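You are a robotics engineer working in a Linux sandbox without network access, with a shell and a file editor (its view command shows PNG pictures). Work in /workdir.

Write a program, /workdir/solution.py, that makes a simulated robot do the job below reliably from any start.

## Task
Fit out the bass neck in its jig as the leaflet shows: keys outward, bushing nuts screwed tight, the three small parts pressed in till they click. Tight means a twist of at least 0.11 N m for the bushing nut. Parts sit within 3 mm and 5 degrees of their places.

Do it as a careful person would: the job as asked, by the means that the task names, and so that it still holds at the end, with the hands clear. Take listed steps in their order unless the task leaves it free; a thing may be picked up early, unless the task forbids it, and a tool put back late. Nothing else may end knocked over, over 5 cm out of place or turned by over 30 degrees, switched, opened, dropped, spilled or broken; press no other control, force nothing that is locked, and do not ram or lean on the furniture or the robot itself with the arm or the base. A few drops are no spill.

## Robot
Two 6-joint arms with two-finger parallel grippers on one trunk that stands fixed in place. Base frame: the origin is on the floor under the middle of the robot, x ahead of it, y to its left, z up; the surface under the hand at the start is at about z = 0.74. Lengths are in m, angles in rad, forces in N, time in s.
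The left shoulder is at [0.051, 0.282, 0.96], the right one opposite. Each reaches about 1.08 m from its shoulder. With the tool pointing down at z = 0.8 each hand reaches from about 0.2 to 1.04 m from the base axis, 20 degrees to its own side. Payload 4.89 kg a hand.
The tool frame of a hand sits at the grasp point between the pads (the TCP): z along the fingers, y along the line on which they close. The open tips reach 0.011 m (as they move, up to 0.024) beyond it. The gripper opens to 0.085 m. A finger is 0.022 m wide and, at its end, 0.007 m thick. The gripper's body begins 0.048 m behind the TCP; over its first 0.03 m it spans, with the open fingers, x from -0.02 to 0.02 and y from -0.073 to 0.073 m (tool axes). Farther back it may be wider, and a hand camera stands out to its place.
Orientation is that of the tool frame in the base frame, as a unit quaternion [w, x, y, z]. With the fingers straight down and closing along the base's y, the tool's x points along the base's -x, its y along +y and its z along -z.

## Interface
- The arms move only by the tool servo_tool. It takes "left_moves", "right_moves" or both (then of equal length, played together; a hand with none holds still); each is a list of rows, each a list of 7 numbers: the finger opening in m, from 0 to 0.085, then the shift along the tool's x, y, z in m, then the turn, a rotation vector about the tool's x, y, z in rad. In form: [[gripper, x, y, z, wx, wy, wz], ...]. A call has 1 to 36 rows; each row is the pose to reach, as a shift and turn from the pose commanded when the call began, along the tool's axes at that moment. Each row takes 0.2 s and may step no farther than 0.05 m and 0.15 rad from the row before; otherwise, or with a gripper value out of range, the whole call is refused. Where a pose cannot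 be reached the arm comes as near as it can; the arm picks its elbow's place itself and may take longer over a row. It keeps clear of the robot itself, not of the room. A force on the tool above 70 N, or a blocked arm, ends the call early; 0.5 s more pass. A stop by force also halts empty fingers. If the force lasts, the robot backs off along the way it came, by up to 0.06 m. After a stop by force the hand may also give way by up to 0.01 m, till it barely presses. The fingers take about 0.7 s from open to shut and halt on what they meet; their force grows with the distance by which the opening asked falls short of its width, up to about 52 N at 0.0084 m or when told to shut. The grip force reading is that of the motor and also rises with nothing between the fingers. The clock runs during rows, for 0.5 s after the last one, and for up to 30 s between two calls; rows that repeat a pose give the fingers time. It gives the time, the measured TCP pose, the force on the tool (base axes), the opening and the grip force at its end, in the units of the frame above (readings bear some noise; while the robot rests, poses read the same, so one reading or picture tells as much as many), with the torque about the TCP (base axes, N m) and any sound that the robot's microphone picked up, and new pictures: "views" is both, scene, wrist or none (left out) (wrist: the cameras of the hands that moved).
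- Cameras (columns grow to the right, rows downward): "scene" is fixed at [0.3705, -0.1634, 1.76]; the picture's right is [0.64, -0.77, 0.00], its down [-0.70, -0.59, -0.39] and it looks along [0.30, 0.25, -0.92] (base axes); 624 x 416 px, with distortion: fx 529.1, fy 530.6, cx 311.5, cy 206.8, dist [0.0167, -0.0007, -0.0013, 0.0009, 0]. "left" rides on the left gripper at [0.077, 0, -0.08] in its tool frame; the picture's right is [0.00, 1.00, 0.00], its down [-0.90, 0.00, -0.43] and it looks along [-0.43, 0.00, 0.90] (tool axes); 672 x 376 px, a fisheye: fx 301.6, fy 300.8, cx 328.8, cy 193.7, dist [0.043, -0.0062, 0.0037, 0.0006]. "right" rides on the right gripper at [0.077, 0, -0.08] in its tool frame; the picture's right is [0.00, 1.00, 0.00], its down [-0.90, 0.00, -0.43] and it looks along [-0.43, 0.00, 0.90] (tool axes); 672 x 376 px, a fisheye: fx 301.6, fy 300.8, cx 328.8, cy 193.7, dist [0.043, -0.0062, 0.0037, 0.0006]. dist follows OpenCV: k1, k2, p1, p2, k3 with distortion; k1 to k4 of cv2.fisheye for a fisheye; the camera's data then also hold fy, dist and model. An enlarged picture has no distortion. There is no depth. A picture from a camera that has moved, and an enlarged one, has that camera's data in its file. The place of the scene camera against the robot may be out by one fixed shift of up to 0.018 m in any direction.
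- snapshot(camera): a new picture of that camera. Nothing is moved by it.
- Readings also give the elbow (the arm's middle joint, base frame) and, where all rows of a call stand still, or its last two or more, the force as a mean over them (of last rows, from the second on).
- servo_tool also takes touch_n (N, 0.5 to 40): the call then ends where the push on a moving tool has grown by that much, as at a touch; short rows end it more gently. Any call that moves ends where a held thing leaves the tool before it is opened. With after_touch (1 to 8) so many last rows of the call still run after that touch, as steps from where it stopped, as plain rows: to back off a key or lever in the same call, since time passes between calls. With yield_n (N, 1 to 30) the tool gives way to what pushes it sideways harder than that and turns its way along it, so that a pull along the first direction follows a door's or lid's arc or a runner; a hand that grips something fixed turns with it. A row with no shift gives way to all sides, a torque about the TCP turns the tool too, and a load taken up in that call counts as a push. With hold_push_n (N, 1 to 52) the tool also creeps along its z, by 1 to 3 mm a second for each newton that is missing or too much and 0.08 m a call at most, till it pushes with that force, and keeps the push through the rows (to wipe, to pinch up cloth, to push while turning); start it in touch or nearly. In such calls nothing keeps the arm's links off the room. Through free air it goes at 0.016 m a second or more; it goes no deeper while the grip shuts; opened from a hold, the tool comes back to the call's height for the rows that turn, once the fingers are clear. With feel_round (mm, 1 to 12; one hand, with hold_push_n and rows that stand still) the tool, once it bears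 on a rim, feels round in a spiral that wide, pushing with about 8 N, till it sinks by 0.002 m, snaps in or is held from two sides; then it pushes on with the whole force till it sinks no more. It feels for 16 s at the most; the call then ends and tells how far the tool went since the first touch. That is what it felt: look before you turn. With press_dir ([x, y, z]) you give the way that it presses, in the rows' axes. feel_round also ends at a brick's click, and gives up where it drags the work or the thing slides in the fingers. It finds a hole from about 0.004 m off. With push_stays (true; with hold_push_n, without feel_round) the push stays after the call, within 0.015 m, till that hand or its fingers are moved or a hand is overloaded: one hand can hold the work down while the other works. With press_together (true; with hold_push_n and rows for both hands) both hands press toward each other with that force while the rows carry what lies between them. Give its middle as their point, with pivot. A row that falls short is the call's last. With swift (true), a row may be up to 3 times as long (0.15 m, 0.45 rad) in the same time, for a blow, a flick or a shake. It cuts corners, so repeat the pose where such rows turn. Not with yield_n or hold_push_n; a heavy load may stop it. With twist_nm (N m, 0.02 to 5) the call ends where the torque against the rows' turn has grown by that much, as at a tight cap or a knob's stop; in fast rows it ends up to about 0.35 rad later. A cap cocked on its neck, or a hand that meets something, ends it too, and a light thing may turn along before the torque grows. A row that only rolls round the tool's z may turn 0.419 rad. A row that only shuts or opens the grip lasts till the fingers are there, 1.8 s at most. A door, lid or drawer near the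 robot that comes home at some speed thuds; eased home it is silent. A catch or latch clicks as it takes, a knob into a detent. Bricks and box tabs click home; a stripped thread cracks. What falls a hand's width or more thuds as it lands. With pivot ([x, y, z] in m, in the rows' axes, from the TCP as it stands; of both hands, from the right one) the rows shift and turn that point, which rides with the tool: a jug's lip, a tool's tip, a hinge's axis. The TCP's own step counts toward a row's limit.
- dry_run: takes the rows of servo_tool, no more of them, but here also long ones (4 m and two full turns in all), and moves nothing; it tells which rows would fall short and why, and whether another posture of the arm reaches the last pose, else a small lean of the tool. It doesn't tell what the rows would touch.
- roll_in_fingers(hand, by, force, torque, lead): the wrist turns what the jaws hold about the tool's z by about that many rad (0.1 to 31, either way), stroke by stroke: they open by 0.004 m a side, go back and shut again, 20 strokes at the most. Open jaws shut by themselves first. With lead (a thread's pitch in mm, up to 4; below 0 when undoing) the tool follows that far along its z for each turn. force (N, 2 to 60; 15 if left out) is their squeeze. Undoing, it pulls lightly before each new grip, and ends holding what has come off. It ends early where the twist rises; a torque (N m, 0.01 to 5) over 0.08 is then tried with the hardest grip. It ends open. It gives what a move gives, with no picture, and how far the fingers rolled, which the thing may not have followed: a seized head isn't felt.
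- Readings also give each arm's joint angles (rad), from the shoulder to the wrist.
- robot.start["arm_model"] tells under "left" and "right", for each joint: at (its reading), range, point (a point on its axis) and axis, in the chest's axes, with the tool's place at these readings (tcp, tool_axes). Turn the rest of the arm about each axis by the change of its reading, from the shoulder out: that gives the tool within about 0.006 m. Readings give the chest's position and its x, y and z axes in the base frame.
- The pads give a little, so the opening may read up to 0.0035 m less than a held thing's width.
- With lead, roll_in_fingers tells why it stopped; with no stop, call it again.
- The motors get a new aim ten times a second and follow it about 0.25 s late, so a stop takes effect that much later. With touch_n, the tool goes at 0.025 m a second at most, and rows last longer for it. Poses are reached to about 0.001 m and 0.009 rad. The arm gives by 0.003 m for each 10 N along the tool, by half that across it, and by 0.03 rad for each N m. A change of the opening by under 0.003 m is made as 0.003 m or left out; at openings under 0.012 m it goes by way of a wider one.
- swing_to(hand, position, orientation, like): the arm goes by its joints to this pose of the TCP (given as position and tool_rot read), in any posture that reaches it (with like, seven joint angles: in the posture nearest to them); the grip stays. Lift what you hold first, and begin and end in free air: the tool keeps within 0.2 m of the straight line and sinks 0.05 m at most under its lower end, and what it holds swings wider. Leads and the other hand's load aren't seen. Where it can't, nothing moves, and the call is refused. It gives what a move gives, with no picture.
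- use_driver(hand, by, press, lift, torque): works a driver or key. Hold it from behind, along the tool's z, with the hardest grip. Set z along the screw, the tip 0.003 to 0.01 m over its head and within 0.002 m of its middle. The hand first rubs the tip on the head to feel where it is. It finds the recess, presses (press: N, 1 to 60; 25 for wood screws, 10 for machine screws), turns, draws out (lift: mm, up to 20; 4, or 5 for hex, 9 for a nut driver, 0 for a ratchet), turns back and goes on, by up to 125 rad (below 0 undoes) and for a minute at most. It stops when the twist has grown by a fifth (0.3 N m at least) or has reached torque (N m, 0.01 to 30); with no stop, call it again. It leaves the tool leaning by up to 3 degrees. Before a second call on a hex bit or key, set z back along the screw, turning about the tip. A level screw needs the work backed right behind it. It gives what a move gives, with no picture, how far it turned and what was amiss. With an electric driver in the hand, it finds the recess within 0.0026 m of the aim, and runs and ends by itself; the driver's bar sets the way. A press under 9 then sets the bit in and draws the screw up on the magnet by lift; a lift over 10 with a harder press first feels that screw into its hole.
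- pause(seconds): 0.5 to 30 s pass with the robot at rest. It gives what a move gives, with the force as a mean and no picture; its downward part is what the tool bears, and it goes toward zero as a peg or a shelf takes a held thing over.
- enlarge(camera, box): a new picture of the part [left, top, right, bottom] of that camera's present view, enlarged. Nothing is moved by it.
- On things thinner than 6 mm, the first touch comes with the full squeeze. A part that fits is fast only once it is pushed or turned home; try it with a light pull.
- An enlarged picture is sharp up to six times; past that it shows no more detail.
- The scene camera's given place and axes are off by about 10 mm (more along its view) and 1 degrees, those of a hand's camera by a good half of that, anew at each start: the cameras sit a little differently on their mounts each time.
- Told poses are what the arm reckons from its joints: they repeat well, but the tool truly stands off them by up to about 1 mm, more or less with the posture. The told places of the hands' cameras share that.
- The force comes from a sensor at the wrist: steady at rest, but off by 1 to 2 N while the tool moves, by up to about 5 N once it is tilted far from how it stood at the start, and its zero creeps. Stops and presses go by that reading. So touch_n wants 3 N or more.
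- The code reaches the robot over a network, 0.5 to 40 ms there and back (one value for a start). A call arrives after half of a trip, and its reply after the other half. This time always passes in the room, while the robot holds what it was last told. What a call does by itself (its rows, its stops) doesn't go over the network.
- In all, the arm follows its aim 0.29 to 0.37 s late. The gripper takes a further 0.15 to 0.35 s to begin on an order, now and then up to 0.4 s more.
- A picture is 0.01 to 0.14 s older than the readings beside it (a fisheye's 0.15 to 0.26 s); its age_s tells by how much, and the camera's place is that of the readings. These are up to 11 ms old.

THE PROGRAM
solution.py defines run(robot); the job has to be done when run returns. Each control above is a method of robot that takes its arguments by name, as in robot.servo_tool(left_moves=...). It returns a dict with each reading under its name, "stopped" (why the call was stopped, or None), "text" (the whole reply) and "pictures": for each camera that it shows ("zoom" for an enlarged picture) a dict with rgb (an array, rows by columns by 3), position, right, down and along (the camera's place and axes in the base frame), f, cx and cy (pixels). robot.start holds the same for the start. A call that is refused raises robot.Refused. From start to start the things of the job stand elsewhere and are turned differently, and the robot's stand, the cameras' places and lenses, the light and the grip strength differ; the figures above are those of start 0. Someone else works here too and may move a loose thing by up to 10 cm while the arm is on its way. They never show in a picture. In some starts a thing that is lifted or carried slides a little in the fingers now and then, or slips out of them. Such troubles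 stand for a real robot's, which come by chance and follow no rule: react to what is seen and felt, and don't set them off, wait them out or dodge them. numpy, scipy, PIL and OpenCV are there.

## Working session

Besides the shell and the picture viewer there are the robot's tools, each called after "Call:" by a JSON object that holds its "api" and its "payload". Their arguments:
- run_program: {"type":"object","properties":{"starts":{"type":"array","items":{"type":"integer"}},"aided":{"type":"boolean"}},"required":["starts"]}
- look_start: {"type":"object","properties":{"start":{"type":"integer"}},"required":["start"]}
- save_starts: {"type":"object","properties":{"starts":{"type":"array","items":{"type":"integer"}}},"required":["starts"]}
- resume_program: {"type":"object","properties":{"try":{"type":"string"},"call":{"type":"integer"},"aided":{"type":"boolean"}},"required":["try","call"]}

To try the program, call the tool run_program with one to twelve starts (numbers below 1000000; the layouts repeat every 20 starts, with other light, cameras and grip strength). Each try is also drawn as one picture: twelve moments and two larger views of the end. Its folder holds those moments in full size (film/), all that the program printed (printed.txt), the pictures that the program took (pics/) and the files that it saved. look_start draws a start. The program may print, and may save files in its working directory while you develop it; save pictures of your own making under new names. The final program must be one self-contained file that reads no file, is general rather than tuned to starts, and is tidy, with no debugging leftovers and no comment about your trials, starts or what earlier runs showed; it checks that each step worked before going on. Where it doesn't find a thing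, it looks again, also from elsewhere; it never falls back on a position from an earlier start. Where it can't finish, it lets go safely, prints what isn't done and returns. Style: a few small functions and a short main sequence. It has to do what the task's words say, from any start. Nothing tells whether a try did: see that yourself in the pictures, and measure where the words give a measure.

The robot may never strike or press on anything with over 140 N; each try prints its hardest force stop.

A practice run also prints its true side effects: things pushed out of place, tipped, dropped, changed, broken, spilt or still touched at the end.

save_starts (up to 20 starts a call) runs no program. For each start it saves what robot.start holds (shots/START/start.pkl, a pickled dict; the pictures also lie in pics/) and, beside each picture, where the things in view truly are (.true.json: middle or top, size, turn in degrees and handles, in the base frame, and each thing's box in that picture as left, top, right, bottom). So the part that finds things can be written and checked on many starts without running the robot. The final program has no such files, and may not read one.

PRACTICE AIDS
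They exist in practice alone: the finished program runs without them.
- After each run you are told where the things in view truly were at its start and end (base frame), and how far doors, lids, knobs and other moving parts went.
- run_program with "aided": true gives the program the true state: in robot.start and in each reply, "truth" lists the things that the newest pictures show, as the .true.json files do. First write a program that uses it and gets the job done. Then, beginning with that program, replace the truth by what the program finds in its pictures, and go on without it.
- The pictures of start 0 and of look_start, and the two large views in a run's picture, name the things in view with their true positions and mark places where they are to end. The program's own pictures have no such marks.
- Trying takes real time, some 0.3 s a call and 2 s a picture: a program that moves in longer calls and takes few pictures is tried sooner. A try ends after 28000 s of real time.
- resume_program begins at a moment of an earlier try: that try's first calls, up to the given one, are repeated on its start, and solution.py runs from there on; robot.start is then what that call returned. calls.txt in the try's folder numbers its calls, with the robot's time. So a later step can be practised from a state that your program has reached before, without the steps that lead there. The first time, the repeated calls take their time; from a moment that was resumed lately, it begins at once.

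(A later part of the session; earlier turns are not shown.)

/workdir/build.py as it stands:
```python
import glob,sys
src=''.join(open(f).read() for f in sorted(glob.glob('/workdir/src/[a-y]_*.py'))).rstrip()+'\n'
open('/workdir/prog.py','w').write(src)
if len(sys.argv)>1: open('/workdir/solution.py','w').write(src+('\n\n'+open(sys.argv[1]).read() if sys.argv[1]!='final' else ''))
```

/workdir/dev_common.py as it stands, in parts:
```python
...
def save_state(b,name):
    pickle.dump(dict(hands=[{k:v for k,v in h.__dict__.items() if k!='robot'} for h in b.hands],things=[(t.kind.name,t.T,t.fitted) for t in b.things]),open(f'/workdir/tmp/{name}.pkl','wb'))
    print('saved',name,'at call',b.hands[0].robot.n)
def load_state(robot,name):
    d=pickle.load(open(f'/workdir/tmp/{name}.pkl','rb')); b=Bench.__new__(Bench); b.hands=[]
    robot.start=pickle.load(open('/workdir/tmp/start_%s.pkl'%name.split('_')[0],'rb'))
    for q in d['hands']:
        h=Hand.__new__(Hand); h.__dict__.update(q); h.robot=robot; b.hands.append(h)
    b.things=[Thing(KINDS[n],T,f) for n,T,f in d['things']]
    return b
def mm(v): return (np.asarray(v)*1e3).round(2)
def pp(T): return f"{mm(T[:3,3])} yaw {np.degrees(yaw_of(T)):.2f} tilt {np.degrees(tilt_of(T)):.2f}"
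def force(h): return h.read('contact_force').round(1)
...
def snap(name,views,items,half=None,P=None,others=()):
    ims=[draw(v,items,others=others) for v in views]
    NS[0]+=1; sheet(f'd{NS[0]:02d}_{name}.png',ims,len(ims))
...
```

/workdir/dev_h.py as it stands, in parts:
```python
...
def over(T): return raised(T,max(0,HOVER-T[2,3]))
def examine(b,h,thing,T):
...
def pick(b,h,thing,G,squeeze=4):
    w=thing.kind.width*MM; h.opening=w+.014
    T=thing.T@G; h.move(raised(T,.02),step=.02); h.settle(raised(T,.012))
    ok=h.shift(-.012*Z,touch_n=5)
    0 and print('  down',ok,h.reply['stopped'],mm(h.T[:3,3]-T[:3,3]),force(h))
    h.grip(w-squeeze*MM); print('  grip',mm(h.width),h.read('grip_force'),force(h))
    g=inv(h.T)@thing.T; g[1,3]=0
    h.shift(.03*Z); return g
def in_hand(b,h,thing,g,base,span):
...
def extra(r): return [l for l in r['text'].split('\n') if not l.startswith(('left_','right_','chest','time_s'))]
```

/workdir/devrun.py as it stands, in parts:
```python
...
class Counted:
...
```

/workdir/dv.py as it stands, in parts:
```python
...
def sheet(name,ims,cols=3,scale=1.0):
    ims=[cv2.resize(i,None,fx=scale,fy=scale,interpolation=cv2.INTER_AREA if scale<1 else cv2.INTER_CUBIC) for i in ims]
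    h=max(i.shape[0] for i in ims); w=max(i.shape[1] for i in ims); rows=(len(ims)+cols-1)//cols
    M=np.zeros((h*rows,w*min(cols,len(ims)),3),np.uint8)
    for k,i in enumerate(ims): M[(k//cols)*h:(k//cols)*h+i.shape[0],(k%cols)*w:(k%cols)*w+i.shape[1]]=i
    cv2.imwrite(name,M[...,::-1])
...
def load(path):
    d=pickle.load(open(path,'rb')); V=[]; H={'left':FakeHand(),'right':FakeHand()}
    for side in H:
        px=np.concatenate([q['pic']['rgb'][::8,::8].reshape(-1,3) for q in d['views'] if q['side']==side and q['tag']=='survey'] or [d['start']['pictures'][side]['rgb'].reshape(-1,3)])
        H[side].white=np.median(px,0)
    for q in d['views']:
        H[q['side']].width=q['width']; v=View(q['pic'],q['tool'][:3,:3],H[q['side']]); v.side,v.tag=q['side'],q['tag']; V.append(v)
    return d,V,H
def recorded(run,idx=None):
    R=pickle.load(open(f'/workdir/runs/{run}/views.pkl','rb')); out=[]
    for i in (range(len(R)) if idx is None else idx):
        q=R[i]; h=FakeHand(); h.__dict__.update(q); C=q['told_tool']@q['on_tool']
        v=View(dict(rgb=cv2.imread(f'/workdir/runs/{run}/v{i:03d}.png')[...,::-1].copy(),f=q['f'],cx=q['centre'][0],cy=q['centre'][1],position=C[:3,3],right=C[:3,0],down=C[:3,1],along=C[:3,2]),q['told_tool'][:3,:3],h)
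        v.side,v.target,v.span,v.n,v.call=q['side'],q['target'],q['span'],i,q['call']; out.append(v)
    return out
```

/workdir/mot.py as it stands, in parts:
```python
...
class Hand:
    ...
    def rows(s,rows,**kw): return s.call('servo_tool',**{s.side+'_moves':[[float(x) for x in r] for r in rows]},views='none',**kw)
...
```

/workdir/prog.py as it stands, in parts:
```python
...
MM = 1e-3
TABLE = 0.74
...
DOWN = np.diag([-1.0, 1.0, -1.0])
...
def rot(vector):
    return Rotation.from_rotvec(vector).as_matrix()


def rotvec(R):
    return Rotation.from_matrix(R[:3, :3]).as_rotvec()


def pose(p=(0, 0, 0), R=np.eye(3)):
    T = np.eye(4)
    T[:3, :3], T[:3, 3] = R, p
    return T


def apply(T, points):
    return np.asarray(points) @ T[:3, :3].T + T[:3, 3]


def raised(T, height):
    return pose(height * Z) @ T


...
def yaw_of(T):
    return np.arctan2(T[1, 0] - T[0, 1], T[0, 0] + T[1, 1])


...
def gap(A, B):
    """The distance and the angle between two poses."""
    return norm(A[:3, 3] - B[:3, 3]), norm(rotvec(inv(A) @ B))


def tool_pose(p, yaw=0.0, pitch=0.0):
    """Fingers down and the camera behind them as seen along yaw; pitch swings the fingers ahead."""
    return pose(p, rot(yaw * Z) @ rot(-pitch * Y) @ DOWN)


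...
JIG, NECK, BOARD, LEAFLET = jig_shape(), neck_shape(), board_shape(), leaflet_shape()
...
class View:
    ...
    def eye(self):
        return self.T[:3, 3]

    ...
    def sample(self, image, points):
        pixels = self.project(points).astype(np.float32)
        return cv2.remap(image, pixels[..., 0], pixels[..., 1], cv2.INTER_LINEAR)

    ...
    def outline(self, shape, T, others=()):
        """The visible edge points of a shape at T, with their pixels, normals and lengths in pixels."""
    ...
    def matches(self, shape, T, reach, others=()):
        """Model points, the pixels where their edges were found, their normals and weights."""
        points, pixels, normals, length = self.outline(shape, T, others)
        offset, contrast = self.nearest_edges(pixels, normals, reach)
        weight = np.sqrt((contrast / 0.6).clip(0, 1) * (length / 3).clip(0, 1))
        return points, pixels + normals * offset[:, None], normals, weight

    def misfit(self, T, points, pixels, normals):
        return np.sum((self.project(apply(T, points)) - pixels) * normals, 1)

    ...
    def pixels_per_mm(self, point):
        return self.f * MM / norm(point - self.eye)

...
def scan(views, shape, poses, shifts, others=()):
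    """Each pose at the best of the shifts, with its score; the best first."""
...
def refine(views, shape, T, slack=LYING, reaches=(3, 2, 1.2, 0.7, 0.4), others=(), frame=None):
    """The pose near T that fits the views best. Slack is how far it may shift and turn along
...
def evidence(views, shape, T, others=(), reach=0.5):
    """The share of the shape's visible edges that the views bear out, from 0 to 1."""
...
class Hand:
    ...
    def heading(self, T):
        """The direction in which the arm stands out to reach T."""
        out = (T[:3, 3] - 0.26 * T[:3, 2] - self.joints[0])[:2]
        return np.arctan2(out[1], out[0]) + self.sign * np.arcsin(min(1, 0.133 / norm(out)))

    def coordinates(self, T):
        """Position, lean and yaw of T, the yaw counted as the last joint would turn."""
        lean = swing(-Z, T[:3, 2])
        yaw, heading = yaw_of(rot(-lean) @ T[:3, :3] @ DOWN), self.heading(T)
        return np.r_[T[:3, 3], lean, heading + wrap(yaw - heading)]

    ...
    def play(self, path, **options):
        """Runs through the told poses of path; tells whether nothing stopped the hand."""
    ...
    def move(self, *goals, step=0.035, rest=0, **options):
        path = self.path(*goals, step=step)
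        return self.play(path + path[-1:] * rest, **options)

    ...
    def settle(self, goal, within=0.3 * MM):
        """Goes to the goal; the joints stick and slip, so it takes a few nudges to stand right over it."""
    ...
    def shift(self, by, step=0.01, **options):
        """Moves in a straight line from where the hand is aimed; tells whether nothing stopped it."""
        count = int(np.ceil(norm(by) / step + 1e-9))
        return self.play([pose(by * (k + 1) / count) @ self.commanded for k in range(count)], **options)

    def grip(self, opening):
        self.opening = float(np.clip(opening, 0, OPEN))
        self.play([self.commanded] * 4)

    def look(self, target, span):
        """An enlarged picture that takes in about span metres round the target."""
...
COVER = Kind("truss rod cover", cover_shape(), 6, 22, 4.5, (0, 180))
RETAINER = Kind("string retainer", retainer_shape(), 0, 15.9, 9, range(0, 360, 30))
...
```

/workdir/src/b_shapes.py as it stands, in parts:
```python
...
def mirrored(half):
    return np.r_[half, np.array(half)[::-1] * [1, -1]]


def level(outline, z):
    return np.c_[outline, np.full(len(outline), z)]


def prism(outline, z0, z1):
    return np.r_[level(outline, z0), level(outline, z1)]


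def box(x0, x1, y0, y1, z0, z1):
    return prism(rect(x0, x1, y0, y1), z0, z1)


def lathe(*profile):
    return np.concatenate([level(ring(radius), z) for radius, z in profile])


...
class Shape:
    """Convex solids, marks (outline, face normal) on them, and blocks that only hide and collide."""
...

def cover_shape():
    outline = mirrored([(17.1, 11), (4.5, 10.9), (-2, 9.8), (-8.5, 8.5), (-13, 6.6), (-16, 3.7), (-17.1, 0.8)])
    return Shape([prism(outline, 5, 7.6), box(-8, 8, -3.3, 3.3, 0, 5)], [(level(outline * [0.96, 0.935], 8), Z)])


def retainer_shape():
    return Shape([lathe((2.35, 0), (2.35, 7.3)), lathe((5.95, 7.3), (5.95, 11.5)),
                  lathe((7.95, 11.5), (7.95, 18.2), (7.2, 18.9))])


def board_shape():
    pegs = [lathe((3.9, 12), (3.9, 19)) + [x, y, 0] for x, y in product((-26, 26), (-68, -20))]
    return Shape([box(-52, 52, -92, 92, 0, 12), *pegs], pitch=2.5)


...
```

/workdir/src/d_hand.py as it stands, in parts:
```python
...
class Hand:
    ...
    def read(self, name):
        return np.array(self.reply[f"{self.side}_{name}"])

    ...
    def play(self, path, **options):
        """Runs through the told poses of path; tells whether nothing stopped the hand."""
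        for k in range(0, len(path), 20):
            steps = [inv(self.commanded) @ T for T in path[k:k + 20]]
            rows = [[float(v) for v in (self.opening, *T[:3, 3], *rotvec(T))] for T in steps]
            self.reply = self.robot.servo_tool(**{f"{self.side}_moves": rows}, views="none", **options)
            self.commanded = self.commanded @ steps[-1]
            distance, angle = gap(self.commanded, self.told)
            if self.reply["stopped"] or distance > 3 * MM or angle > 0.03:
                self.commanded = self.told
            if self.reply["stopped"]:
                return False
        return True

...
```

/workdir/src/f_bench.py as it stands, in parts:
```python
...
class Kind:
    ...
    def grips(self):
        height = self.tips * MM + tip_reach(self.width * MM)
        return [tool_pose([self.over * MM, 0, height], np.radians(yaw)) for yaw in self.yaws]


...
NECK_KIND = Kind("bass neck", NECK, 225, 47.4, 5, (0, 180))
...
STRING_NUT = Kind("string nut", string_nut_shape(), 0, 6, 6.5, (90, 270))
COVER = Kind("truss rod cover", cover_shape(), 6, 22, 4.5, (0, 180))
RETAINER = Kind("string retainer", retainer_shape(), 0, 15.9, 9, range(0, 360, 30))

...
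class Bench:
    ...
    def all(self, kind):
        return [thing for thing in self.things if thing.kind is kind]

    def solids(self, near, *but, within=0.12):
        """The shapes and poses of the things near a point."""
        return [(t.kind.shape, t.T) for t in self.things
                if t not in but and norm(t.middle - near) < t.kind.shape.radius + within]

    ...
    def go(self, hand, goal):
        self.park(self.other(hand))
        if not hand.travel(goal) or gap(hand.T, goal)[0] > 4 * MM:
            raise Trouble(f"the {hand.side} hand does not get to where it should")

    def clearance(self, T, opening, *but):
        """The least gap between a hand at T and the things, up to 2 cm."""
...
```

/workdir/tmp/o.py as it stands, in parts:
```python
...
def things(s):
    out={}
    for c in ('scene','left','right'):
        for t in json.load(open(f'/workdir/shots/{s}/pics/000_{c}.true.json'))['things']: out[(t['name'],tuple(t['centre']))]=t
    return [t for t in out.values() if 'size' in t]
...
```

Call:
{"api": "resume_program", "payload": {"try": "014_start0", "call": 211, "aided": true}}

```text
start 0: the program crashed; ended at 453 s after 11 calls; force stops 0; side effects: none; picture: runs/017_start0/film.png
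truly, at the start (base frame, m): bass neck middle [0.852, -0.143, 0.752], turned -92.0 degrees; machine head middle [0.557, 0.3, 0.766], turned 11.0 degrees; machine head middle [0.527, 0.037, 0.766], turned 172.0 degrees; machine head middle [0.733, -0.308, 0.766], turned 85.0 degrees; machine head middle [0.612, -0.299, 0.766], turned 46.0 degrees; bushing nut middle [0.58, 0.039, 0.748], turned -167.0 degrees; bushing nut middle [0.645, 0.37, 0.748], turned -40.0 degrees; bushing nut middle [0.844, 0.142, 0.748], turned -134.0 degrees; bushing nut middle [0.571, -0.04, 0.748], turned -160.0 degrees; string nut middle [0.861, 0.208, 0.743], turned -142.0 degrees; truss rod cover middle [0.498, 0.157, 0.744], turned -152.0 degrees; string retainer middle [0.617, 0.079, 0.749], turned -111.0 degrees; parts board middle [0.755, 0.321, 0.749], turned -90.0 degrees
truly, at the end (base frame, m): bass neck middle [0.713, -0.038, 0.785], turned -90.0 degrees; machine head middle [0.761, 0.178, 0.785], turned -91.0 degrees; machine head middle [0.665, 0.178, 0.785], turned 90.0 degrees; machine head middle [0.76, 0.126, 0.785], turned -89.0 degrees; machine head middle [0.664, 0.126, 0.785], turned 91.0 degrees; bushing nut middle [0.58, 0.039, 0.748], turned -167.0 degrees; bushing nut middle [0.645, 0.37, 0.748], turned -40.0 degrees; bushing nut middle [0.844, 0.142, 0.748], turned -134.0 degrees; bushing nut middle [0.571, -0.04, 0.748], turned -160.0 degrees; string nut middle [0.861, 0.208, 0.743], turned -142.0 degrees; truss rod cover middle [0.498, 0.157, 0.744], turned -152.0 degrees; string retainer middle [0.617, 0.079, 0.749], turned -111.0 degrees; parts board middle [0.755, 0.321, 0.749], turned -90.0 degrees; bass neck leaflet middle [1.017, 0.029, 0.879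], turned -94.0 degrees; bass body middle [0.736, 0.577, 0.767], turned -90.0 degrees
0 0.052 0 0.1
1 0.052 0 0.6
2 0.081 0 0.1
3 0.081 0 0.6
Traceback (most recent call last):
  File "solution.py", line 733, in run
    h.travel(T); v=h.look(P,.06); print(v.n,x,y,l)
    ~~~~~~~~^^^
  File "solution.py", line 552, in travel
    return self.move(*way, goal, rest=rest)
           ~~~~~~~~~^^^^^^^^^^^^^^^^^^^^^^^
  File "solution.py", line 544, in move
    return self.play(path + path[-1:] * rest, **options)
           ~~~~~~~~~^^^^^^^^^^^^^^^^^^^^^^^^^^^^^^^^^^^^
  File "solution.py", line 522, in play
    self.reply = self.robot.servo_tool(**{f"{self.side}_moves": rows}, views="none", **options)
                 ~~~~~~~~~~~~~~~~~~~~~^^^^^^^^^^^^^^^^^^^^^^^^^^^^^^^^^^^^^^^^^^^^^^^^^^^^^^^^^
  File "/workdir/devrun.py", line 8, in g
    s.n+=1; s.last=f(**k); return s.last
                   ~^^^^^
Refused: row 1 steps farther than a row can; nothing moved
```

```bash
cd /workdir && python3 - <<'E'
import re
s=open('src/d_hand.py').read()
old=s[s.index("        for k in range(0, len(path), 20):"):s.index("            rows = [[float")]
new='''        while path:
            shares = int(np.ceil(max(np.divide(gap(self.commanded, path[0]), (0.045, 0.145)))))
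            first = inv(self.commanded) @ path[0]
            steps = [pose(first[:3, 3] * k / shares, rot(rotvec(first) * k / shares)) for k in range(1, shares)][:15]
            steps, path = steps + [inv(self.commanded) @ T for T in path[:20]], path[20:]
'''
s=s.replace(old,new); open('src/d_hand.py','w').write(s)
E
python3 build.py dev_i.py; cat runs/017_start0/calls.txt | tail -5 | cut -c1-300
```

```text
217 450.3 s servo_tool
218 450.4 s enlarge
219 451.5 s servo_tool
220 451.5 s enlarge
221 452.9 s servo_tool
```

Call:
{"api": "resume_program", "payload": {"try": "014_start0", "call": 211, "aided": true}}

```text
start 0: the program ran to its end; ended at 614 s after 85 calls; force stops 0; side effects: none; picture: runs/018_start0/film.png
truly, at the start (base frame, m): bass neck middle [0.852, -0.143, 0.752], turned -92.0 degrees; machine head middle [0.557, 0.3, 0.766], turned 11.0 degrees; machine head middle [0.527, 0.037, 0.766], turned 172.0 degrees; machine head middle [0.733, -0.308, 0.766], turned 85.0 degrees; machine head middle [0.612, -0.299, 0.766], turned 46.0 degrees; bushing nut middle [0.58, 0.039, 0.748], turned -167.0 degrees; bushing nut middle [0.645, 0.37, 0.748], turned -40.0 degrees; bushing nut middle [0.844, 0.142, 0.748], turned -134.0 degrees; bushing nut middle [0.571, -0.04, 0.748], turned -160.0 degrees; string nut middle [0.861, 0.208, 0.743], turned -142.0 degrees; truss rod cover middle [0.498, 0.157, 0.744], turned -152.0 degrees; string retainer middle [0.617, 0.079, 0.749], turned -111.0 degrees; parts board middle [0.755, 0.321, 0.749], turned -90.0 degrees
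truly, at the end (base frame, m): bass neck middle [0.713, -0.038, 0.785], turned -90.0 degrees; machine head middle [0.761, 0.178, 0.785], turned -91.0 degrees; machine head middle [0.665, 0.178, 0.785], turned 90.0 degrees; machine head middle [0.76, 0.126, 0.785], turned -89.0 degrees; machine head middle [0.664, 0.126, 0.785], turned 91.0 degrees; bushing nut middle [0.58, 0.039, 0.748], turned -167.0 degrees; bushing nut middle [0.645, 0.37, 0.748], turned -40.0 degrees; bushing nut middle [0.844, 0.142, 0.748], turned -134.0 degrees; bushing nut middle [0.571, -0.04, 0.748], turned -160.0 degrees; string nut middle [0.861, 0.208, 0.743], turned -142.0 degrees; truss rod cover middle [0.498, 0.157, 0.744], turned -152.0 degrees; string retainer middle [0.616, 0.079, 0.749], turned -112.0 degrees; parts board middle [0.755, 0.321, 0.749], turned -90.0 degrees; clothes brush middle [0.465, -0.675, 0.818], turned -82.0 degrees; folded orange t-shirt middle [0.507, -0.677, 0.792], turned -90.0 degrees; bass neck leaflet middle [1.017, 0.029, 0.879], turned -94.0 degrees
0 0.052 0 0.1
1 0.052 0 0.6
2 0.081 0 0.1
3 0.081 0 0.6
4 0.081 -1.2 0.6
5 0.081 1.2 0.5
6 0.102 0 0.1
7 0.102 0 0.7
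  grip 21.8 39.4 [-0.6 -0.1  0.3]
10 truss rod cover 0 1.5 held [[-0.95523, 0.29585, 0.00024, 0.55649], [-0.29585, -0.95523, -0.0014, 0.0515], [-0.00019, -0.00141, 1.0, 0.9712], [0.0, 0.0, 0.0, 1.0]]
skip 1.9
11 truss rod cover 1.57 1.5 held [[0.29269, 0.9562, 0.00268, 0.54881], [-0.9562, 0.2927, -0.00278, 0.05537], [-0.00344, -0.00174, 0.99999, 0.97122], [0.0, 0.0, 0.0, 1.0]]
skip 1.9
12 truss rod cover -1.2 1.5 held [[-0.62382, -0.78156, 0.002, 0.55413], [0.78156, -0.6238, 0.00552, 0.04488], [-0.00307, 0.00501, 0.99998, 0.97142], [0.0, 0.0, 0.0, 1.0]]
skip 1.9
  grip 15.6 38.1 [-0.9  0.   0.2]
15 string retainer 0 1.5 held [[-0.67882, 0.7343, -0.00089, 0.55061], [-0.7343, -0.67882, -0.00082, 0.04989], [-0.00121, 9e-05, 1.0, 0.96668], [0.0, 0.0, 0.0, 1.0]]
skip 1.9
16 string retainer 1.57 1.5 held [[0.73127, 0.68209, 0.00114, 0.55023], [-0.68208, 0.73127, -0.00143, 0.04992], [-0.00181, 0.00027, 1.0, 0.96668], [0.0, 0.0, 0.0, 1.0]]
skip 1.9
17 string retainer -1.2 1.5 held [[-0.92981, -0.36797, 0.00679, 0.55045], [0.36799, -0.92983, 0.00164, 0.04965], [0.00571, 0.00403, 0.99998, 0.96688], [0.0, 0.0, 0.0, 1.0]]
skip 1.9
```

```bash
cd /workdir && python3 - <<'E'
from dv import *
V=recorded('018_start0')
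sheet('tmp/m.png',[V[i].rgb for i in (10,11,12,15,16,17)],3,.6)
sheet('tmp/m2.png',[V[i].rgb for i in range(8)],4,.5)
E
```

```text
(no output)
```

View /workdir/tmp/m.png

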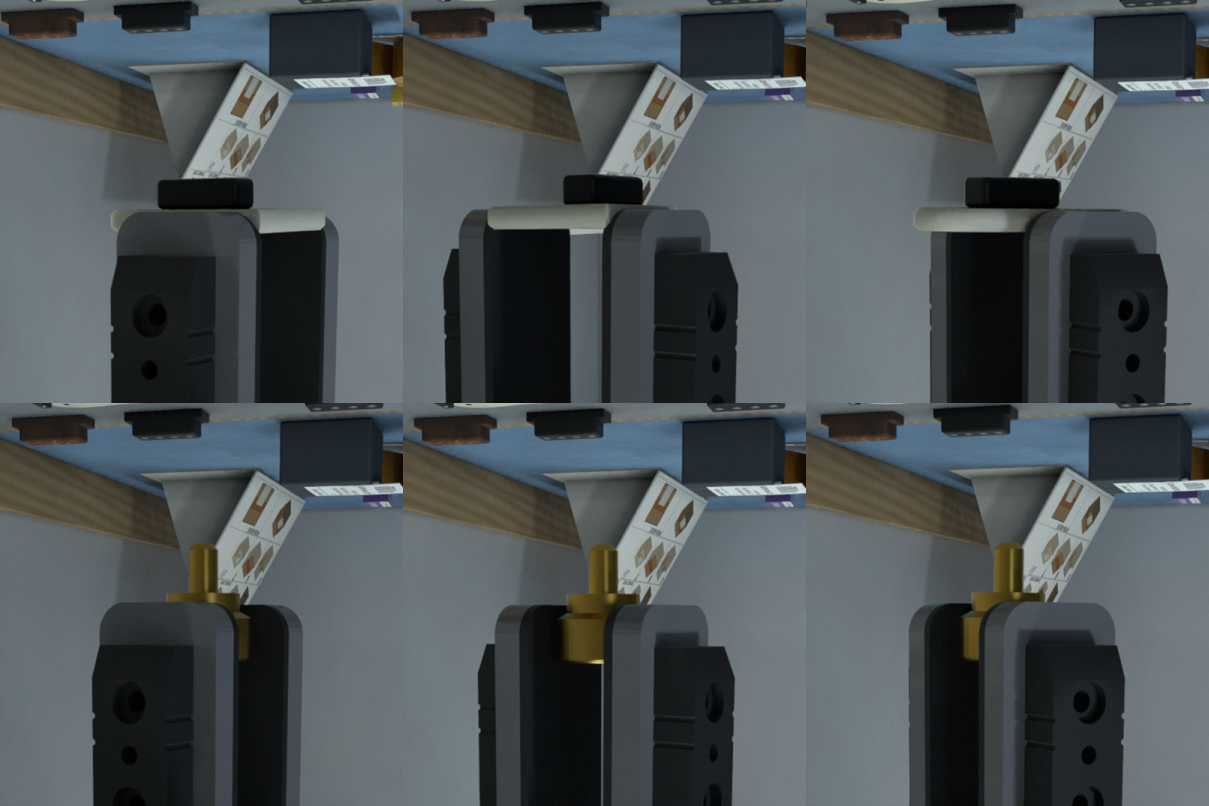

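View /workdir/tmp/m2.png

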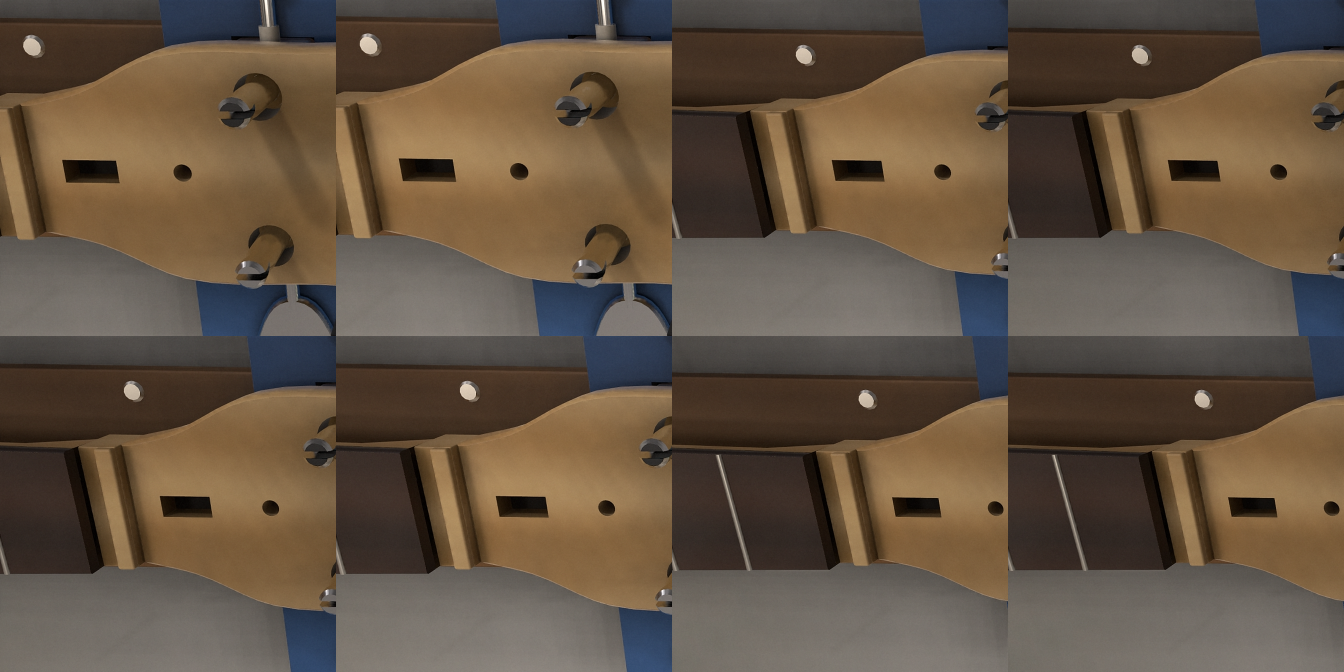

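```bash
cd /workdir && cat > t1.py <<'E'
from dv import *
import ast
V=recorded('018_start0')
held={int(l.split()[0]):np.array(ast.literal_eval(l.split('held ')[1])) for l in open('runs/018_start0/printed.txt') if 'held [' in l}
ims=[]
for i,T in held.items():
    v=V[i]; sh=COVER.shape if i<14 else RETAINER.shape
    # rectified side view on the plane through the axis, mm grid
    side=np.cross(Z,T[:3,3]-v.eye); side/=norm(side)
    u,w=np.meshgrid(np.arange(-22,22,.1),np.arange(22,-4,-.1))
    P=T[:3,3]+(u[...,None]*side+w[...,None]*Z)*MM
    im=v.sample(v.rgb,P); im=(255*(im/255.)**.7).astype(np.uint8)
    for p in v.outline(sh,T)[0]:
        q=apply(T,p); d=q-v.eye; n=np.cross(side,Z); t=((T[:3,3]-v.eye)@n)/(d@n); q=v.eye+t*d-T[:3,3]
        cv2.circle(im,(int((q@side/MM+22)*10),int((22-q[2]/MM)*10)),1,(255,0,255),-1)
    ims.append(im)
sheet('tmp/m.png',ims,3,1)
E
python3 t1.py
```

```text
(no output)
```

View /workdir/tmp/m.png

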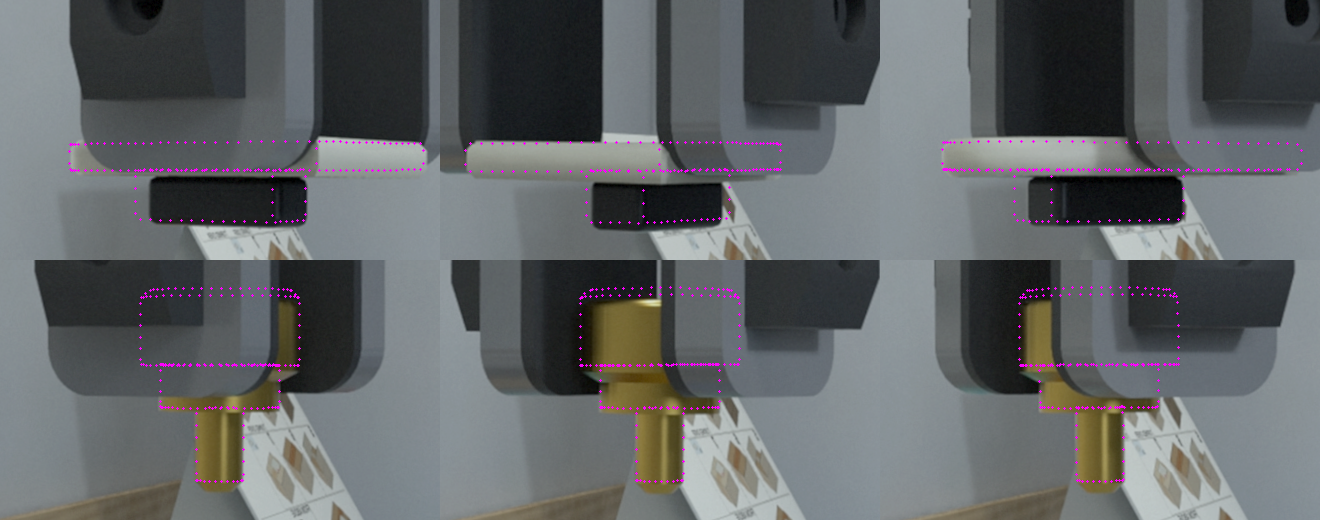

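```bash
cd /workdir && cat > t1.py <<'E'
from dv import *
import ast
V=recorded('018_start0')
held={int(l.split()[0]):np.array(ast.literal_eval(l.split('held ')[1])) for l in open('runs/018_start0/printed.txt') if 'held [' in l}
def fit(views,Ts,make,p0,step,reaches=(1.5,1,.6,.4,.3)):
    p=np.array(p0,float)
    for reach in reaches:
        sh=make(p); rows=[];err=[]
        for v,T in zip(views,Ts):
            pts,tg,n,w=v.matches(sh,T,reach*v.pixels_per_mm(T[:3,3]))
            # move the sample points with the nearest vertex
            def moved(q):
                s2=make(q); d=s2.points-sh.points; 
                W=1/(norm(pts[:,None]-sh.points,axis=2)+1e-5)**4; W/=W.sum(1)[:,None]
                return v.misfit(T,pts+W@d,tg,n)*w/v.pixels_per_mm(T[:3,3])
            e=moved(p); J=np.array([(moved(p+.1*k)-e)/.1 for k in np.eye(len(p))]).T
            k=1/np.hypot(1,e/(.3*reach)); rows.append(J*k[:,None]); err.append(e*k)
        p-=np.linalg.lstsq(np.r_[np.concatenate(rows),.05*np.eye(len(p))],np.r_[np.concatenate(err),0*p],rcond=None)[0]
    return p
for i in (10,11,12):
    v=V[i]; T=held[i]
    # silhouette of the dark tab on a rectified row
    d=T[:3,3]-v.eye; side=np.cross(Z,d); side/=norm(side)
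    u=np.arange(-22,22,.02)
    for z in (2.,6):
        P=T[:3,3]+(u[:,None]*side+z*Z)*MM
        g=v.sample(v.rgb,P[None]).astype(float)[0].mean(1); s=np.gradient(cv2.GaussianBlur(g[None],(0,0),5)[0])
        pk=[k for k in range(1,len(u)-1) if abs(s[k])>.5 and abs(s[k])>=abs(s[k-1]) and abs(s[k])>abs(s[k+1])]
        print(i,z,[(round(u[k],2),round(s[k],1)) for k in pk],'x.side %.3f y.side %.3f'%(T[:3,0]@side,T[:3,1]@side))
    q=apply(T,COVER.shape.points[:28])-v.eye; n=np.cross(side,Z); t=(d@n)/(q@n); e=(q*t[:,None]-d)@side/MM; print('  plate',e.min(),e.max())
import pickle
d=pickle.load(open('tmp/s0_neck.pkl','rb')); J=d['things'][0][1]; N=J@pose([0,.0007,.032])
ims=[]
for v in [V[0],V[2],V[6]]+recorded('016_start0',[2]):
    N2=refine([v],NECK,N,np.array([3*MM,3*MM,.02*MM,1e-4,1e-4,.01]),(1.5,1,.6,.4),frame=N@pose([.07,0,0]))
    u,w=np.meshgrid(np.arange(44,116,.08),np.arange(-8,8,.08)); P=apply(N2,np.stack([u,w,0*u+14.3],-1)*MM)
    im=v.sample(v.rgb,P); im=(255*(im/255.)**.7).astype(np.uint8)
    for p in v.outline(NECK,N2)[0]:
        if abs(p[2]-.0143)<1e-4: cv2.circle(im,(int((p[0]/MM-44)/.08),int((p[1]/MM+8)/.08)),1,(255,0,255),-1)
    ims.append(im)
sheet('tmp/m.png',ims,1,1)
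E
python3 t1.py
```

```text
10 2.0 [(np.float64(-16.28), np.float64(-0.5)), (np.float64(-7.1), np.float64(-3.3)), (np.float64(5.5), np.float64(0.6)), (np.float64(5.84), np.float64(-0.9)), (np.float64(8.66), np.float64(5.6))] x.side 0.846 y.side -0.533
10 6 [(np.float64(-15.0), np.float64(1.8)), (np.float64(-14.62), np.float64(-1.2)), (np.float64(-12.38), np.float64(-1.8)), (np.float64(7.46), np.float64(-1.8)), (np.float64(8.0), np.float64(1.5)), (np.float64(9.16), np.float64(0.7)), (np.float64(9.8), np.float64(2.9)), (np.float64(20.66), np.float64(-4.3)), (np.float64(21.3), np.float64(2.8))] x.side 0.846 y.side -0.533
  plate -15.057239447918967 20.3065621032795
11 2.0 [(np.float64(-14.64), np.float64(-0.6)), (np.float64(-6.86), np.float64(-3.0)), (np.float64(-1.72), np.float64(-0.7)), (np.float64(6.16), np.float64(2.3)), (np.float64(7.14), np.float64(5.8)), (np.float64(7.8), np.float64(-2.6))] x.side -0.543 y.side -0.840
11 6 [(np.float64(-19.38), np.float64(3.7)), (np.float64(0.66), np.float64(-2.4)), (np.float64(1.18), np.float64(-2.6)), (np.float64(2.04), np.float64(1.7)), (np.float64(6.9), np.float64(1.5)), (np.float64(16.8), np.float64(2.1))] x.side -0.543 y.side -0.840
  plate -19.474169294312585 12.083301152843672
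12 2.0 [(np.float64(-13.58), np.float64(-0.5)), (np.float64(-7.22), np.float64(-4.0)), (np.float64(-3.8), np.float64(0.9)), (np.float64(-3.46), np.float64(-1.1)), (np.float64(8.34), np.float64(7.5)), (np.float64(9.0), np.float64(-3.0))] x.side 0.815 y.side 0.580
12 6 [(np.float64(-15.9), np.float64(1.0)), (np.float64(-15.58), np.float64(-1.1)), (np.float64(-0.44), np.float64(-1.0)), (np.float64(3.38), np.float64(-1.1)), (np.float64(4.04), np.float64(-1.2)), (np.float64(5.0), np.float64(1.6)), (np.float64(8.36), np.float64(1.8))] x.side 0.815 y.side 0.580
  plate -15.73976553010268 20.196326296604376
```

View /workdir/tmp/m.png

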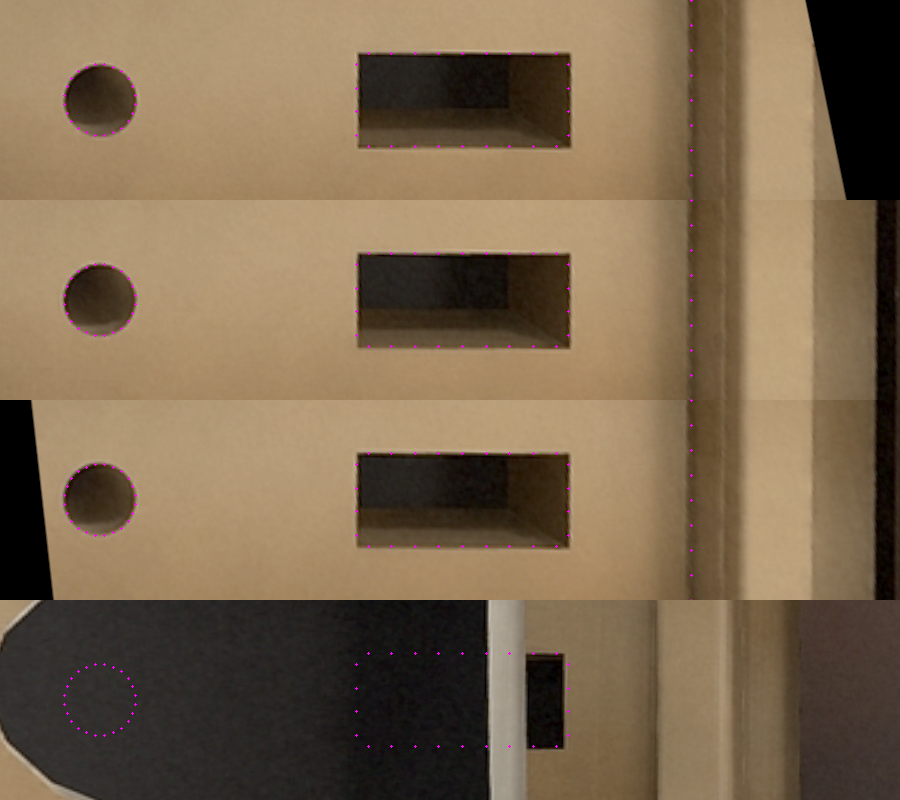

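```bash
cd /workdir && python3 - <<'E'
s=open('src/b_shapes.py').read()
a=s.index("def cover_shape"); b=s.index("def board_shape")
s=s[:a]+'''def cover_shape():
    outline = mirrored([(16.2, 11), (3.6, 10.9), (-2.9, 9.8), (-9.4, 8.5), (-13.9, 6.6), (-16.9, 3.7), (-18, 0.8)])
    return Shape([prism(outline, 5, 7.6), box(-7.7, 7.7, -3.1, 3.1, 0, 5)], [(level(outline * [0.96, 0.935], 8), Z)])


def retainer_shape():
    return Shape([lathe((1.5, 0), (2.35, 1), (2.35, 8)), lathe((5.95, 8), (5.95, 11)),
                  lathe((5.95, 11), (7.95, 12), (7.95, 18.3), (7.2, 19))])


'''+s[b:]
open('src/b_shapes.py','w').write(s)
s=open('src/f_bench.py').read()
s=s.replace("cover_shape(), 6, 22, 4.5","cover_shape(), 4, 22, 4.5").replace("retainer_shape(), 0, 15.9, 9,","retainer_shape(), 0, 15.9, 10,")
open('src/f_bench.py','w').write(s)
E
cat > dev_g.py <<'E'
exec(open('/workdir/dev_h.py').read())
def run(robot):
    robot=Counted(robot); b=load_state(robot,'s0_neck'); L,R=b.hands; jig=b.things[0]; neck=b.all(NECK_KIND)[0]
    neck.T=jig.T@pose([0,.0007,.032]); h=L
    P=apply(neck.T,[.07,0,.0143]); views=[]
    for y in (-.8,.8):
        b.go(h,tool_pose(P+.07*Z,y)); views.append(h.look(P,.13))
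    neck.T=refine(views,NECK,neck.T,np.array([2*MM,2*MM,2*MM,.003,.003,.01]),(1.5,1,.6,.4,.3),b.solids(P,neck),frame=pose(P)); print('neck',pp(inv(jig.T)@neck.T),evidence(views,NECK,neck.T))
    for k,(kind,seat) in enumerate(((COVER,pose([.081,0,.0093])),(RETAINER,pose([.052,0,.0063])))):
        thing=b.all(kind)[0]
        examine(b,h,thing,tool_pose(thing.T[:3,3],h.heading(thing.T@tool_pose((0,0,0))))); print(pp(thing.T))
        if kind is RETAINER: thing.T=pose(thing.T[:3,3],jig.T[:3,:3])
        G=min(kind.grips(),key=lambda G:-50*min(b.clearance(thing.T@G,.036,thing),b.clearance(neck.T@seat@G,.036,thing,neck),.008)+.05*abs(h.coordinates(thing.T@G)[6])+.05*abs(h.coordinates(neck.T@seat@G)[6]))
        if kind is RETAINER: G=kind.grips()[0]
        print(kind.name,'yaw',np.degrees(yaw_of(G@pose(R=DOWN))),b.clearance(thing.T@G,.036,thing))
        b.go(h,over(thing.T@G)); g=pick(b,h,thing,G,30)
        b.go(h,raised(neck.T@seat@inv(g),.045)); h.move(raised(neck.T@seat@inv(g),.018),step=.02,rest=2)
        g,B=in_hand(b,h,thing,g,neck,.1)
        goal=B@seat@inv(g); h.settle(raised(goal,.011)); print('  hover',mm(h.T[:3,3]-goal[:3,3]),force(h))
        ok=h.shift(-.012*Z,step=.001,touch_n=4); print('  on',ok,mm(h.T[:3,3]-goal[:3,3]),force(h),extra(h.reply)[:-1]); in_hand(b,h,thing,g,neck,.1)
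        for n in (3,6,10,20,30,45):
            h.play([h.commanded]*6,hold_push_n=n); h.commanded=h.told; print('  push',n,mm(h.T[:3,3]-goal[:3,3]),force(h),h.read('mean force'),extra(h.reply)[1:],[k for k in h.reply if not k.startswith(('left','right','chest'))])
        in_hand(b,h,thing,g,neck,.1)
        h.grip(kind.width*MM+.01); h.shift(.025*Z)
        def measure():
            v=h.look((B@seat)[:3,3],.08); sh=kind.shape
            U=refine([v],sh,scan([v],sh,[B@seat],np.arange(-.002,.008,.0005)[:,None]*Z)[0][1],np.array([.0002,.0002,.003,.03,.03,.05]),(1,.6,.4))
            print('   part',pp(inv(B@seat)@U),round(evidence([v],sh,U),2)); snap('part',[v],[(sh,U)])
        measure(); h.grip(0); top=apply(B@seat,[0,0,kind.shape.points[:,2].max()])
        T=pose(top+.024*Z,h.T[:3,:3]); h.settle(raised(T,.01)); print('  touch',h.shift(-.012*Z,step=.002,touch_n=4),mm(h.T[:3,3]-T[:3,3]),extra(h.reply)[:-1])
        for n in (10,30,48):
            h.play([h.commanded]*6,hold_push_n=n); h.commanded=h.told; print('  push',n,mm(h.T[:3,3]-T[:3,3]),force(h),h.read('mean force'),extra(h.reply)[1:])
        h.shift(.025*Z); h.grip(.035); measure(); thing.T=B@seat
    save_state(b,'s0_small')
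    h.grip(.04)
    for pitch in (0,-.45,.45,.75,.95):
        T=tool_pose([.45,.25,TABLE],.3,pitch); T=raised(T,.0223*np.cos(pitch)); b.go(h,raised(T,.03))
        h.shift(-.034*Z,step=.002,touch_n=4); h.play([h.commanded]*5,hold_push_n=4,press_dir=list(h.T[2,:3]*-1)); h.commanded=h.told
        print('corner',pitch,mm(apply(h.T,[0,0,.0223])[2]-TABLE),force(h)); h.shift(.03*Z)
E
python3 build.py dev_g.py
```

```text
(no output)
```

Call:
{"api": "resume_program", "payload": {"try": "014_start0", "call": 211, "aided": true}}

```text
start 0: the program ran to its end; ended at 689 s after 133 calls; force stops 0; side effects: none; picture: runs/019_start0/film.png
truly, at the start (base frame, m): bass neck middle [0.852, -0.143, 0.752], turned -92.0 degrees; machine head middle [0.557, 0.3, 0.766], turned 11.0 degrees; machine head middle [0.527, 0.037, 0.766], turned 172.0 degrees; machine head middle [0.733, -0.308, 0.766], turned 85.0 degrees; machine head middle [0.612, -0.299, 0.766], turned 46.0 degrees; bushing nut middle [0.58, 0.039, 0.748], turned -167.0 degrees; bushing nut middle [0.645, 0.37, 0.748], turned -40.0 degrees; bushing nut middle [0.844, 0.142, 0.748], turned -134.0 degrees; bushing nut middle [0.571, -0.04, 0.748], turned -160.0 degrees; string nut middle [0.861, 0.208, 0.743], turned -142.0 degrees; truss rod cover middle [0.498, 0.157, 0.744], turned -152.0 degrees; string retainer middle [0.617, 0.079, 0.749], turned -111.0 degrees; parts board middle [0.755, 0.321, 0.749], turned -90.0 degrees
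truly, at the end (base frame, m): bass neck middle [0.713, -0.039, 0.785], turned -90.0 degrees; machine head middle [0.761, 0.177, 0.785], turned -90.0 degrees; machine head middle [0.665, 0.177, 0.785], turned 90.0 degrees; machine head middle [0.761, 0.125, 0.785], turned -90.0 degrees; machine head middle [0.665, 0.125, 0.785], turned 90.0 degrees; bushing nut middle [0.58, 0.039, 0.748], turned -167.0 degrees; bushing nut middle [0.645, 0.37, 0.748], turned -40.0 degrees; bushing nut middle [0.844, 0.142, 0.748], turned -134.0 degrees; bushing nut middle [0.571, -0.04, 0.748], turned -160.0 degrees; string nut middle [0.861, 0.208, 0.743], turned -142.0 degrees; truss rod cover middle [0.713, 0.07, 0.787], turned -90.0 degrees; string retainer middle [0.622, 0.08, 0.746], turned -100.0 degrees; clothes brush middle [0.465, -0.675, 0.818], turned -82.0 degrees; folded orange t-shirt middle [0.507, -0.677, 0.792], turned -90.0 degrees; sticker roll middle [0.555, -0.69, 0.814], turned -90.0 degrees; folded orange t-shirt middle [0.511, -0.675, 0.75], turned -91.0 degrees
5 [-0.35 -0.23  0.99] [-11.5   3.8  45.1] [-11.09   3.62  42.53] [] ['stopped', 'text', 'time_s', 'truth', 'pictures']
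  in hand 6 [0.7  0.75 0.74 0.72] d [ 1.23  0.17 -0.31] [-0.69 -1.42 -7.54] base d [-0.5  -0.75 -0.04] e 0.69
   part [-0.   -0.03 -0.44] yaw 0.30 tilt 1.85 0.76
  touch False [-0.67  0.33  1.25] ["left joints allow a turn about the tool's z of: [4.887, -1.047]"]
  push 10 [-0.57  0.33  0.85] [-3.   1.7 10.7] [-2.63  1.38  8.93] []
  push 30 [-0.17  0.23  0.45] [-8.5  4.8 29.2] [-8.71  3.57 26.5 ] []
  push 48 [-0.07  0.33  0.35] [-13.9   4.2  47.2] [-13.37   4.22  44.49] []
   part [-0.08  0.2  -1.16] yaw 0.25 tilt 0.71 0.83
[618.72  77.76 739.49] yaw -108.19 tilt 0.00
string retainer yaw 0.0 -0.00014278587344000726
  grip 0.0 41.6 [-0.2 -0.1  1. ]
  in hand 11 [0.22 0.   0.05 0.  ] d [-0.12 -0.1   0.  ] [ -0.19 -27.15   7.14] base d [ 0.06 -0.91  0.02] e 0.63
  hover [ 0.2   0.02 10.82] [-0.7  0.   0.2]
  on True [ 0.3   0.02 -1.18] [-0.4 -0.1  0.5] []
  in hand 12 [0.11 0.   0.   0.01] d [0.23 0.07 0.  ] [-0.09  0.08 15.02] base d [ 0.   -0.68  0.03] e 0.69
  push 3 [ 0.3  -0.08 -8.09] [-0.5  0.   0.2] [-0.62  0.16  0.25] [] ['stopped', 'text', 'time_s', 'truth', 'pictures']
  push 6 [ 0.6  -0.28 -9.19] [-1.7  0.2  4.8] [-1.81  0.56  5.03] [] ['stopped', 'text', 'time_s', 'truth', 'pictures']
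  push 10 [ 0.6  -0.18 -9.49] [-1.4 -0.8  9.9] [-1.45 -0.69  9.01] [] ['stopped', 'text', 'time_s', 'truth', 'pictures']
  push 20 [ 0.6   0.22 -9.89] [-4.2  0.2 20.6] [-3.86  0.13 18.35] [] ['stopped', 'text', 'time_s', 'truth', 'pictures']
  push 30 [ 0.6   0.32 -9.99] [-7.2  1.5 30.9] [-6.62  1.2  28.58] [] ['stopped', 'text', 'time_s', 'truth', 'pictures']
  push 45 [  0.7    0.52 -11.09] [-11.2   3.1  45.2] [-10.43   3.05  42.14] [] ['stopped', 'text', 'time_s', 'truth', 'pictures']
  in hand 13 [0.   0.1  0.04 0.08] d [ 4.06  0.17 -0.48] [  0.1  160.93  69.56] base d [ 0.14 -0.67  0.02] e 0.69
   part [0.33 0.09 5.43] yaw -0.68 tilt 2.00 0.28
  touch True [-0.33  0.42 -2.27] []
  push 10 [ -0.03   0.42 -11.27] [-3.2  1.1  9.5] [-2.54  0.8   7.  ] []
  push 30 [ -0.03   0.52 -11.37] [-9.   3.8 29.6] [-8.13  3.34 26.28] []
  push 48 [ -0.03   0.62 -11.37] [-14.2   6.1  48.3] [-13.49   5.71  45.28] []
   part [ 0.49 -0.09  5.11] yaw 0.01 tilt 2.91 0.29
saved s0_small at call 110
corner 0 0.44 [-1.3  0.5  3.1]
corner -0.45 5.01 [-0.6  0.5  3.3]
corner 0.45 5.17 [-1.7  0.5  3.3]
corner 0.75 7.92 [-2.   0.4  3.3]
corner 0.95 28.51 [-2.5  0.   0.3]
```

```bash
cd /workdir && head -16 runs/019_start0/printed.txt | cut -c1-260; python3 - <<'E'
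from dv import *
import glob
fs=sorted(glob.glob('runs/019_start0/d*.png')); print(fs)
V=recorded('019_start0')
sheet('tmp/m.png',[V[i].rgb for i in (4,5,6,8,9,10)],3,.55)
E
```

```text
neck [-0.29  1.06 33.21] yaw -0.02 tilt 0.15 0.7063322734341491
[498.35 155.52 740.68] yaw -151.52 tilt 0.00
truss rod cover yaw 180.0 0.02
  grip 21.8 52.2 [-0.6 -0.1  0.2]
  in hand 4 [0.7  0.7  0.7  0.68] d [-0.67  0.07 -0.38] [-1.42 45.19  9.68] base d [ 0.03 -0.22 -0.03] e 0.78
  hover [ 0.36  0.15 11.09] [-0.9  0.   0.3]
  on False [-0.24 -0.45  2.69] [-0.8 -0.1  1.4] ["left joints allow a turn about the tool's z of: [4.887, -1.047]"]
  in hand 5 [0.69 0.76 0.74 0.76] d [ 0.55  0.09 -0.32] [  0.32 -28.76  -3.12] base d [-0.65 -0.92 -0.02] e 0.79
  push 3 [-0.35 -0.43  2.59] [-0.6 -0.2  2.6] [-0.68 -0.11  2.42] [] ['stopped', 'text', 'time_s', 'truth', 'pictures']
  push 6 [-0.15 -0.53  2.39] [-1.8  0.5  6.8] [-1.48  0.39  5.75] [] ['stopped', 'text', 'time_s', 'truth', 'pictures']
  push 10 [-0.45 -0.53  2.29] [-2.4  0.8  9.1] [-2.29  0.85  9.02] [] ['stopped', 'text', 'time_s', 'truth', 'pictures']
  push 20 [-0.25 -0.63  1.99] [-5.   1.5 19. ] [-4.68  0.52 17.85] [] ['stopped', 'text', 'time_s', 'truth', 'pictures']
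  push 30 [-0.35 -0.23  0.99] [-9.7  3.7 29.3] [-8.85  2.89 27.86] ['heard: snap'] ['stopped', 'text', 'time_s', 'heard', 'truth', 'pictures']
  push 45 [-0.35 -0.23  0.99] [-11.5   3.8  45.1] [-11.09   3.62  42.53] [] ['stopped', 'text', 'time_s', 'truth', 'pictures']
  in hand 6 [0.7  0.75 0.74 0.72] d [ 1.23  0.17 -0.31] [-0.69 -1.42 -7.54] base d [-0.5  -0.75 -0.04] e 0.69
   part [-0.   -0.03 -0.44] yaw 0.30 tilt 1.85 0.76
['runs/019_start0/d01_ex.png', 'runs/019_start0/d02_hand.png', 'runs/019_start0/d03_hand.png', 'runs/019_start0/d04_hand.png', 'runs/019_start0/d05_part.png', 'runs/019_start0/d06_part.png', 'runs/019_start0/d07_ex.png', 'runs/019_start0/d08_hand.png', 'runs/019_start0/d09_hand.png', 'runs/019_start0/d10_hand.png', 'runs/019_start0/d11_part.png', 'runs/019_start0/d12_part.png']
```

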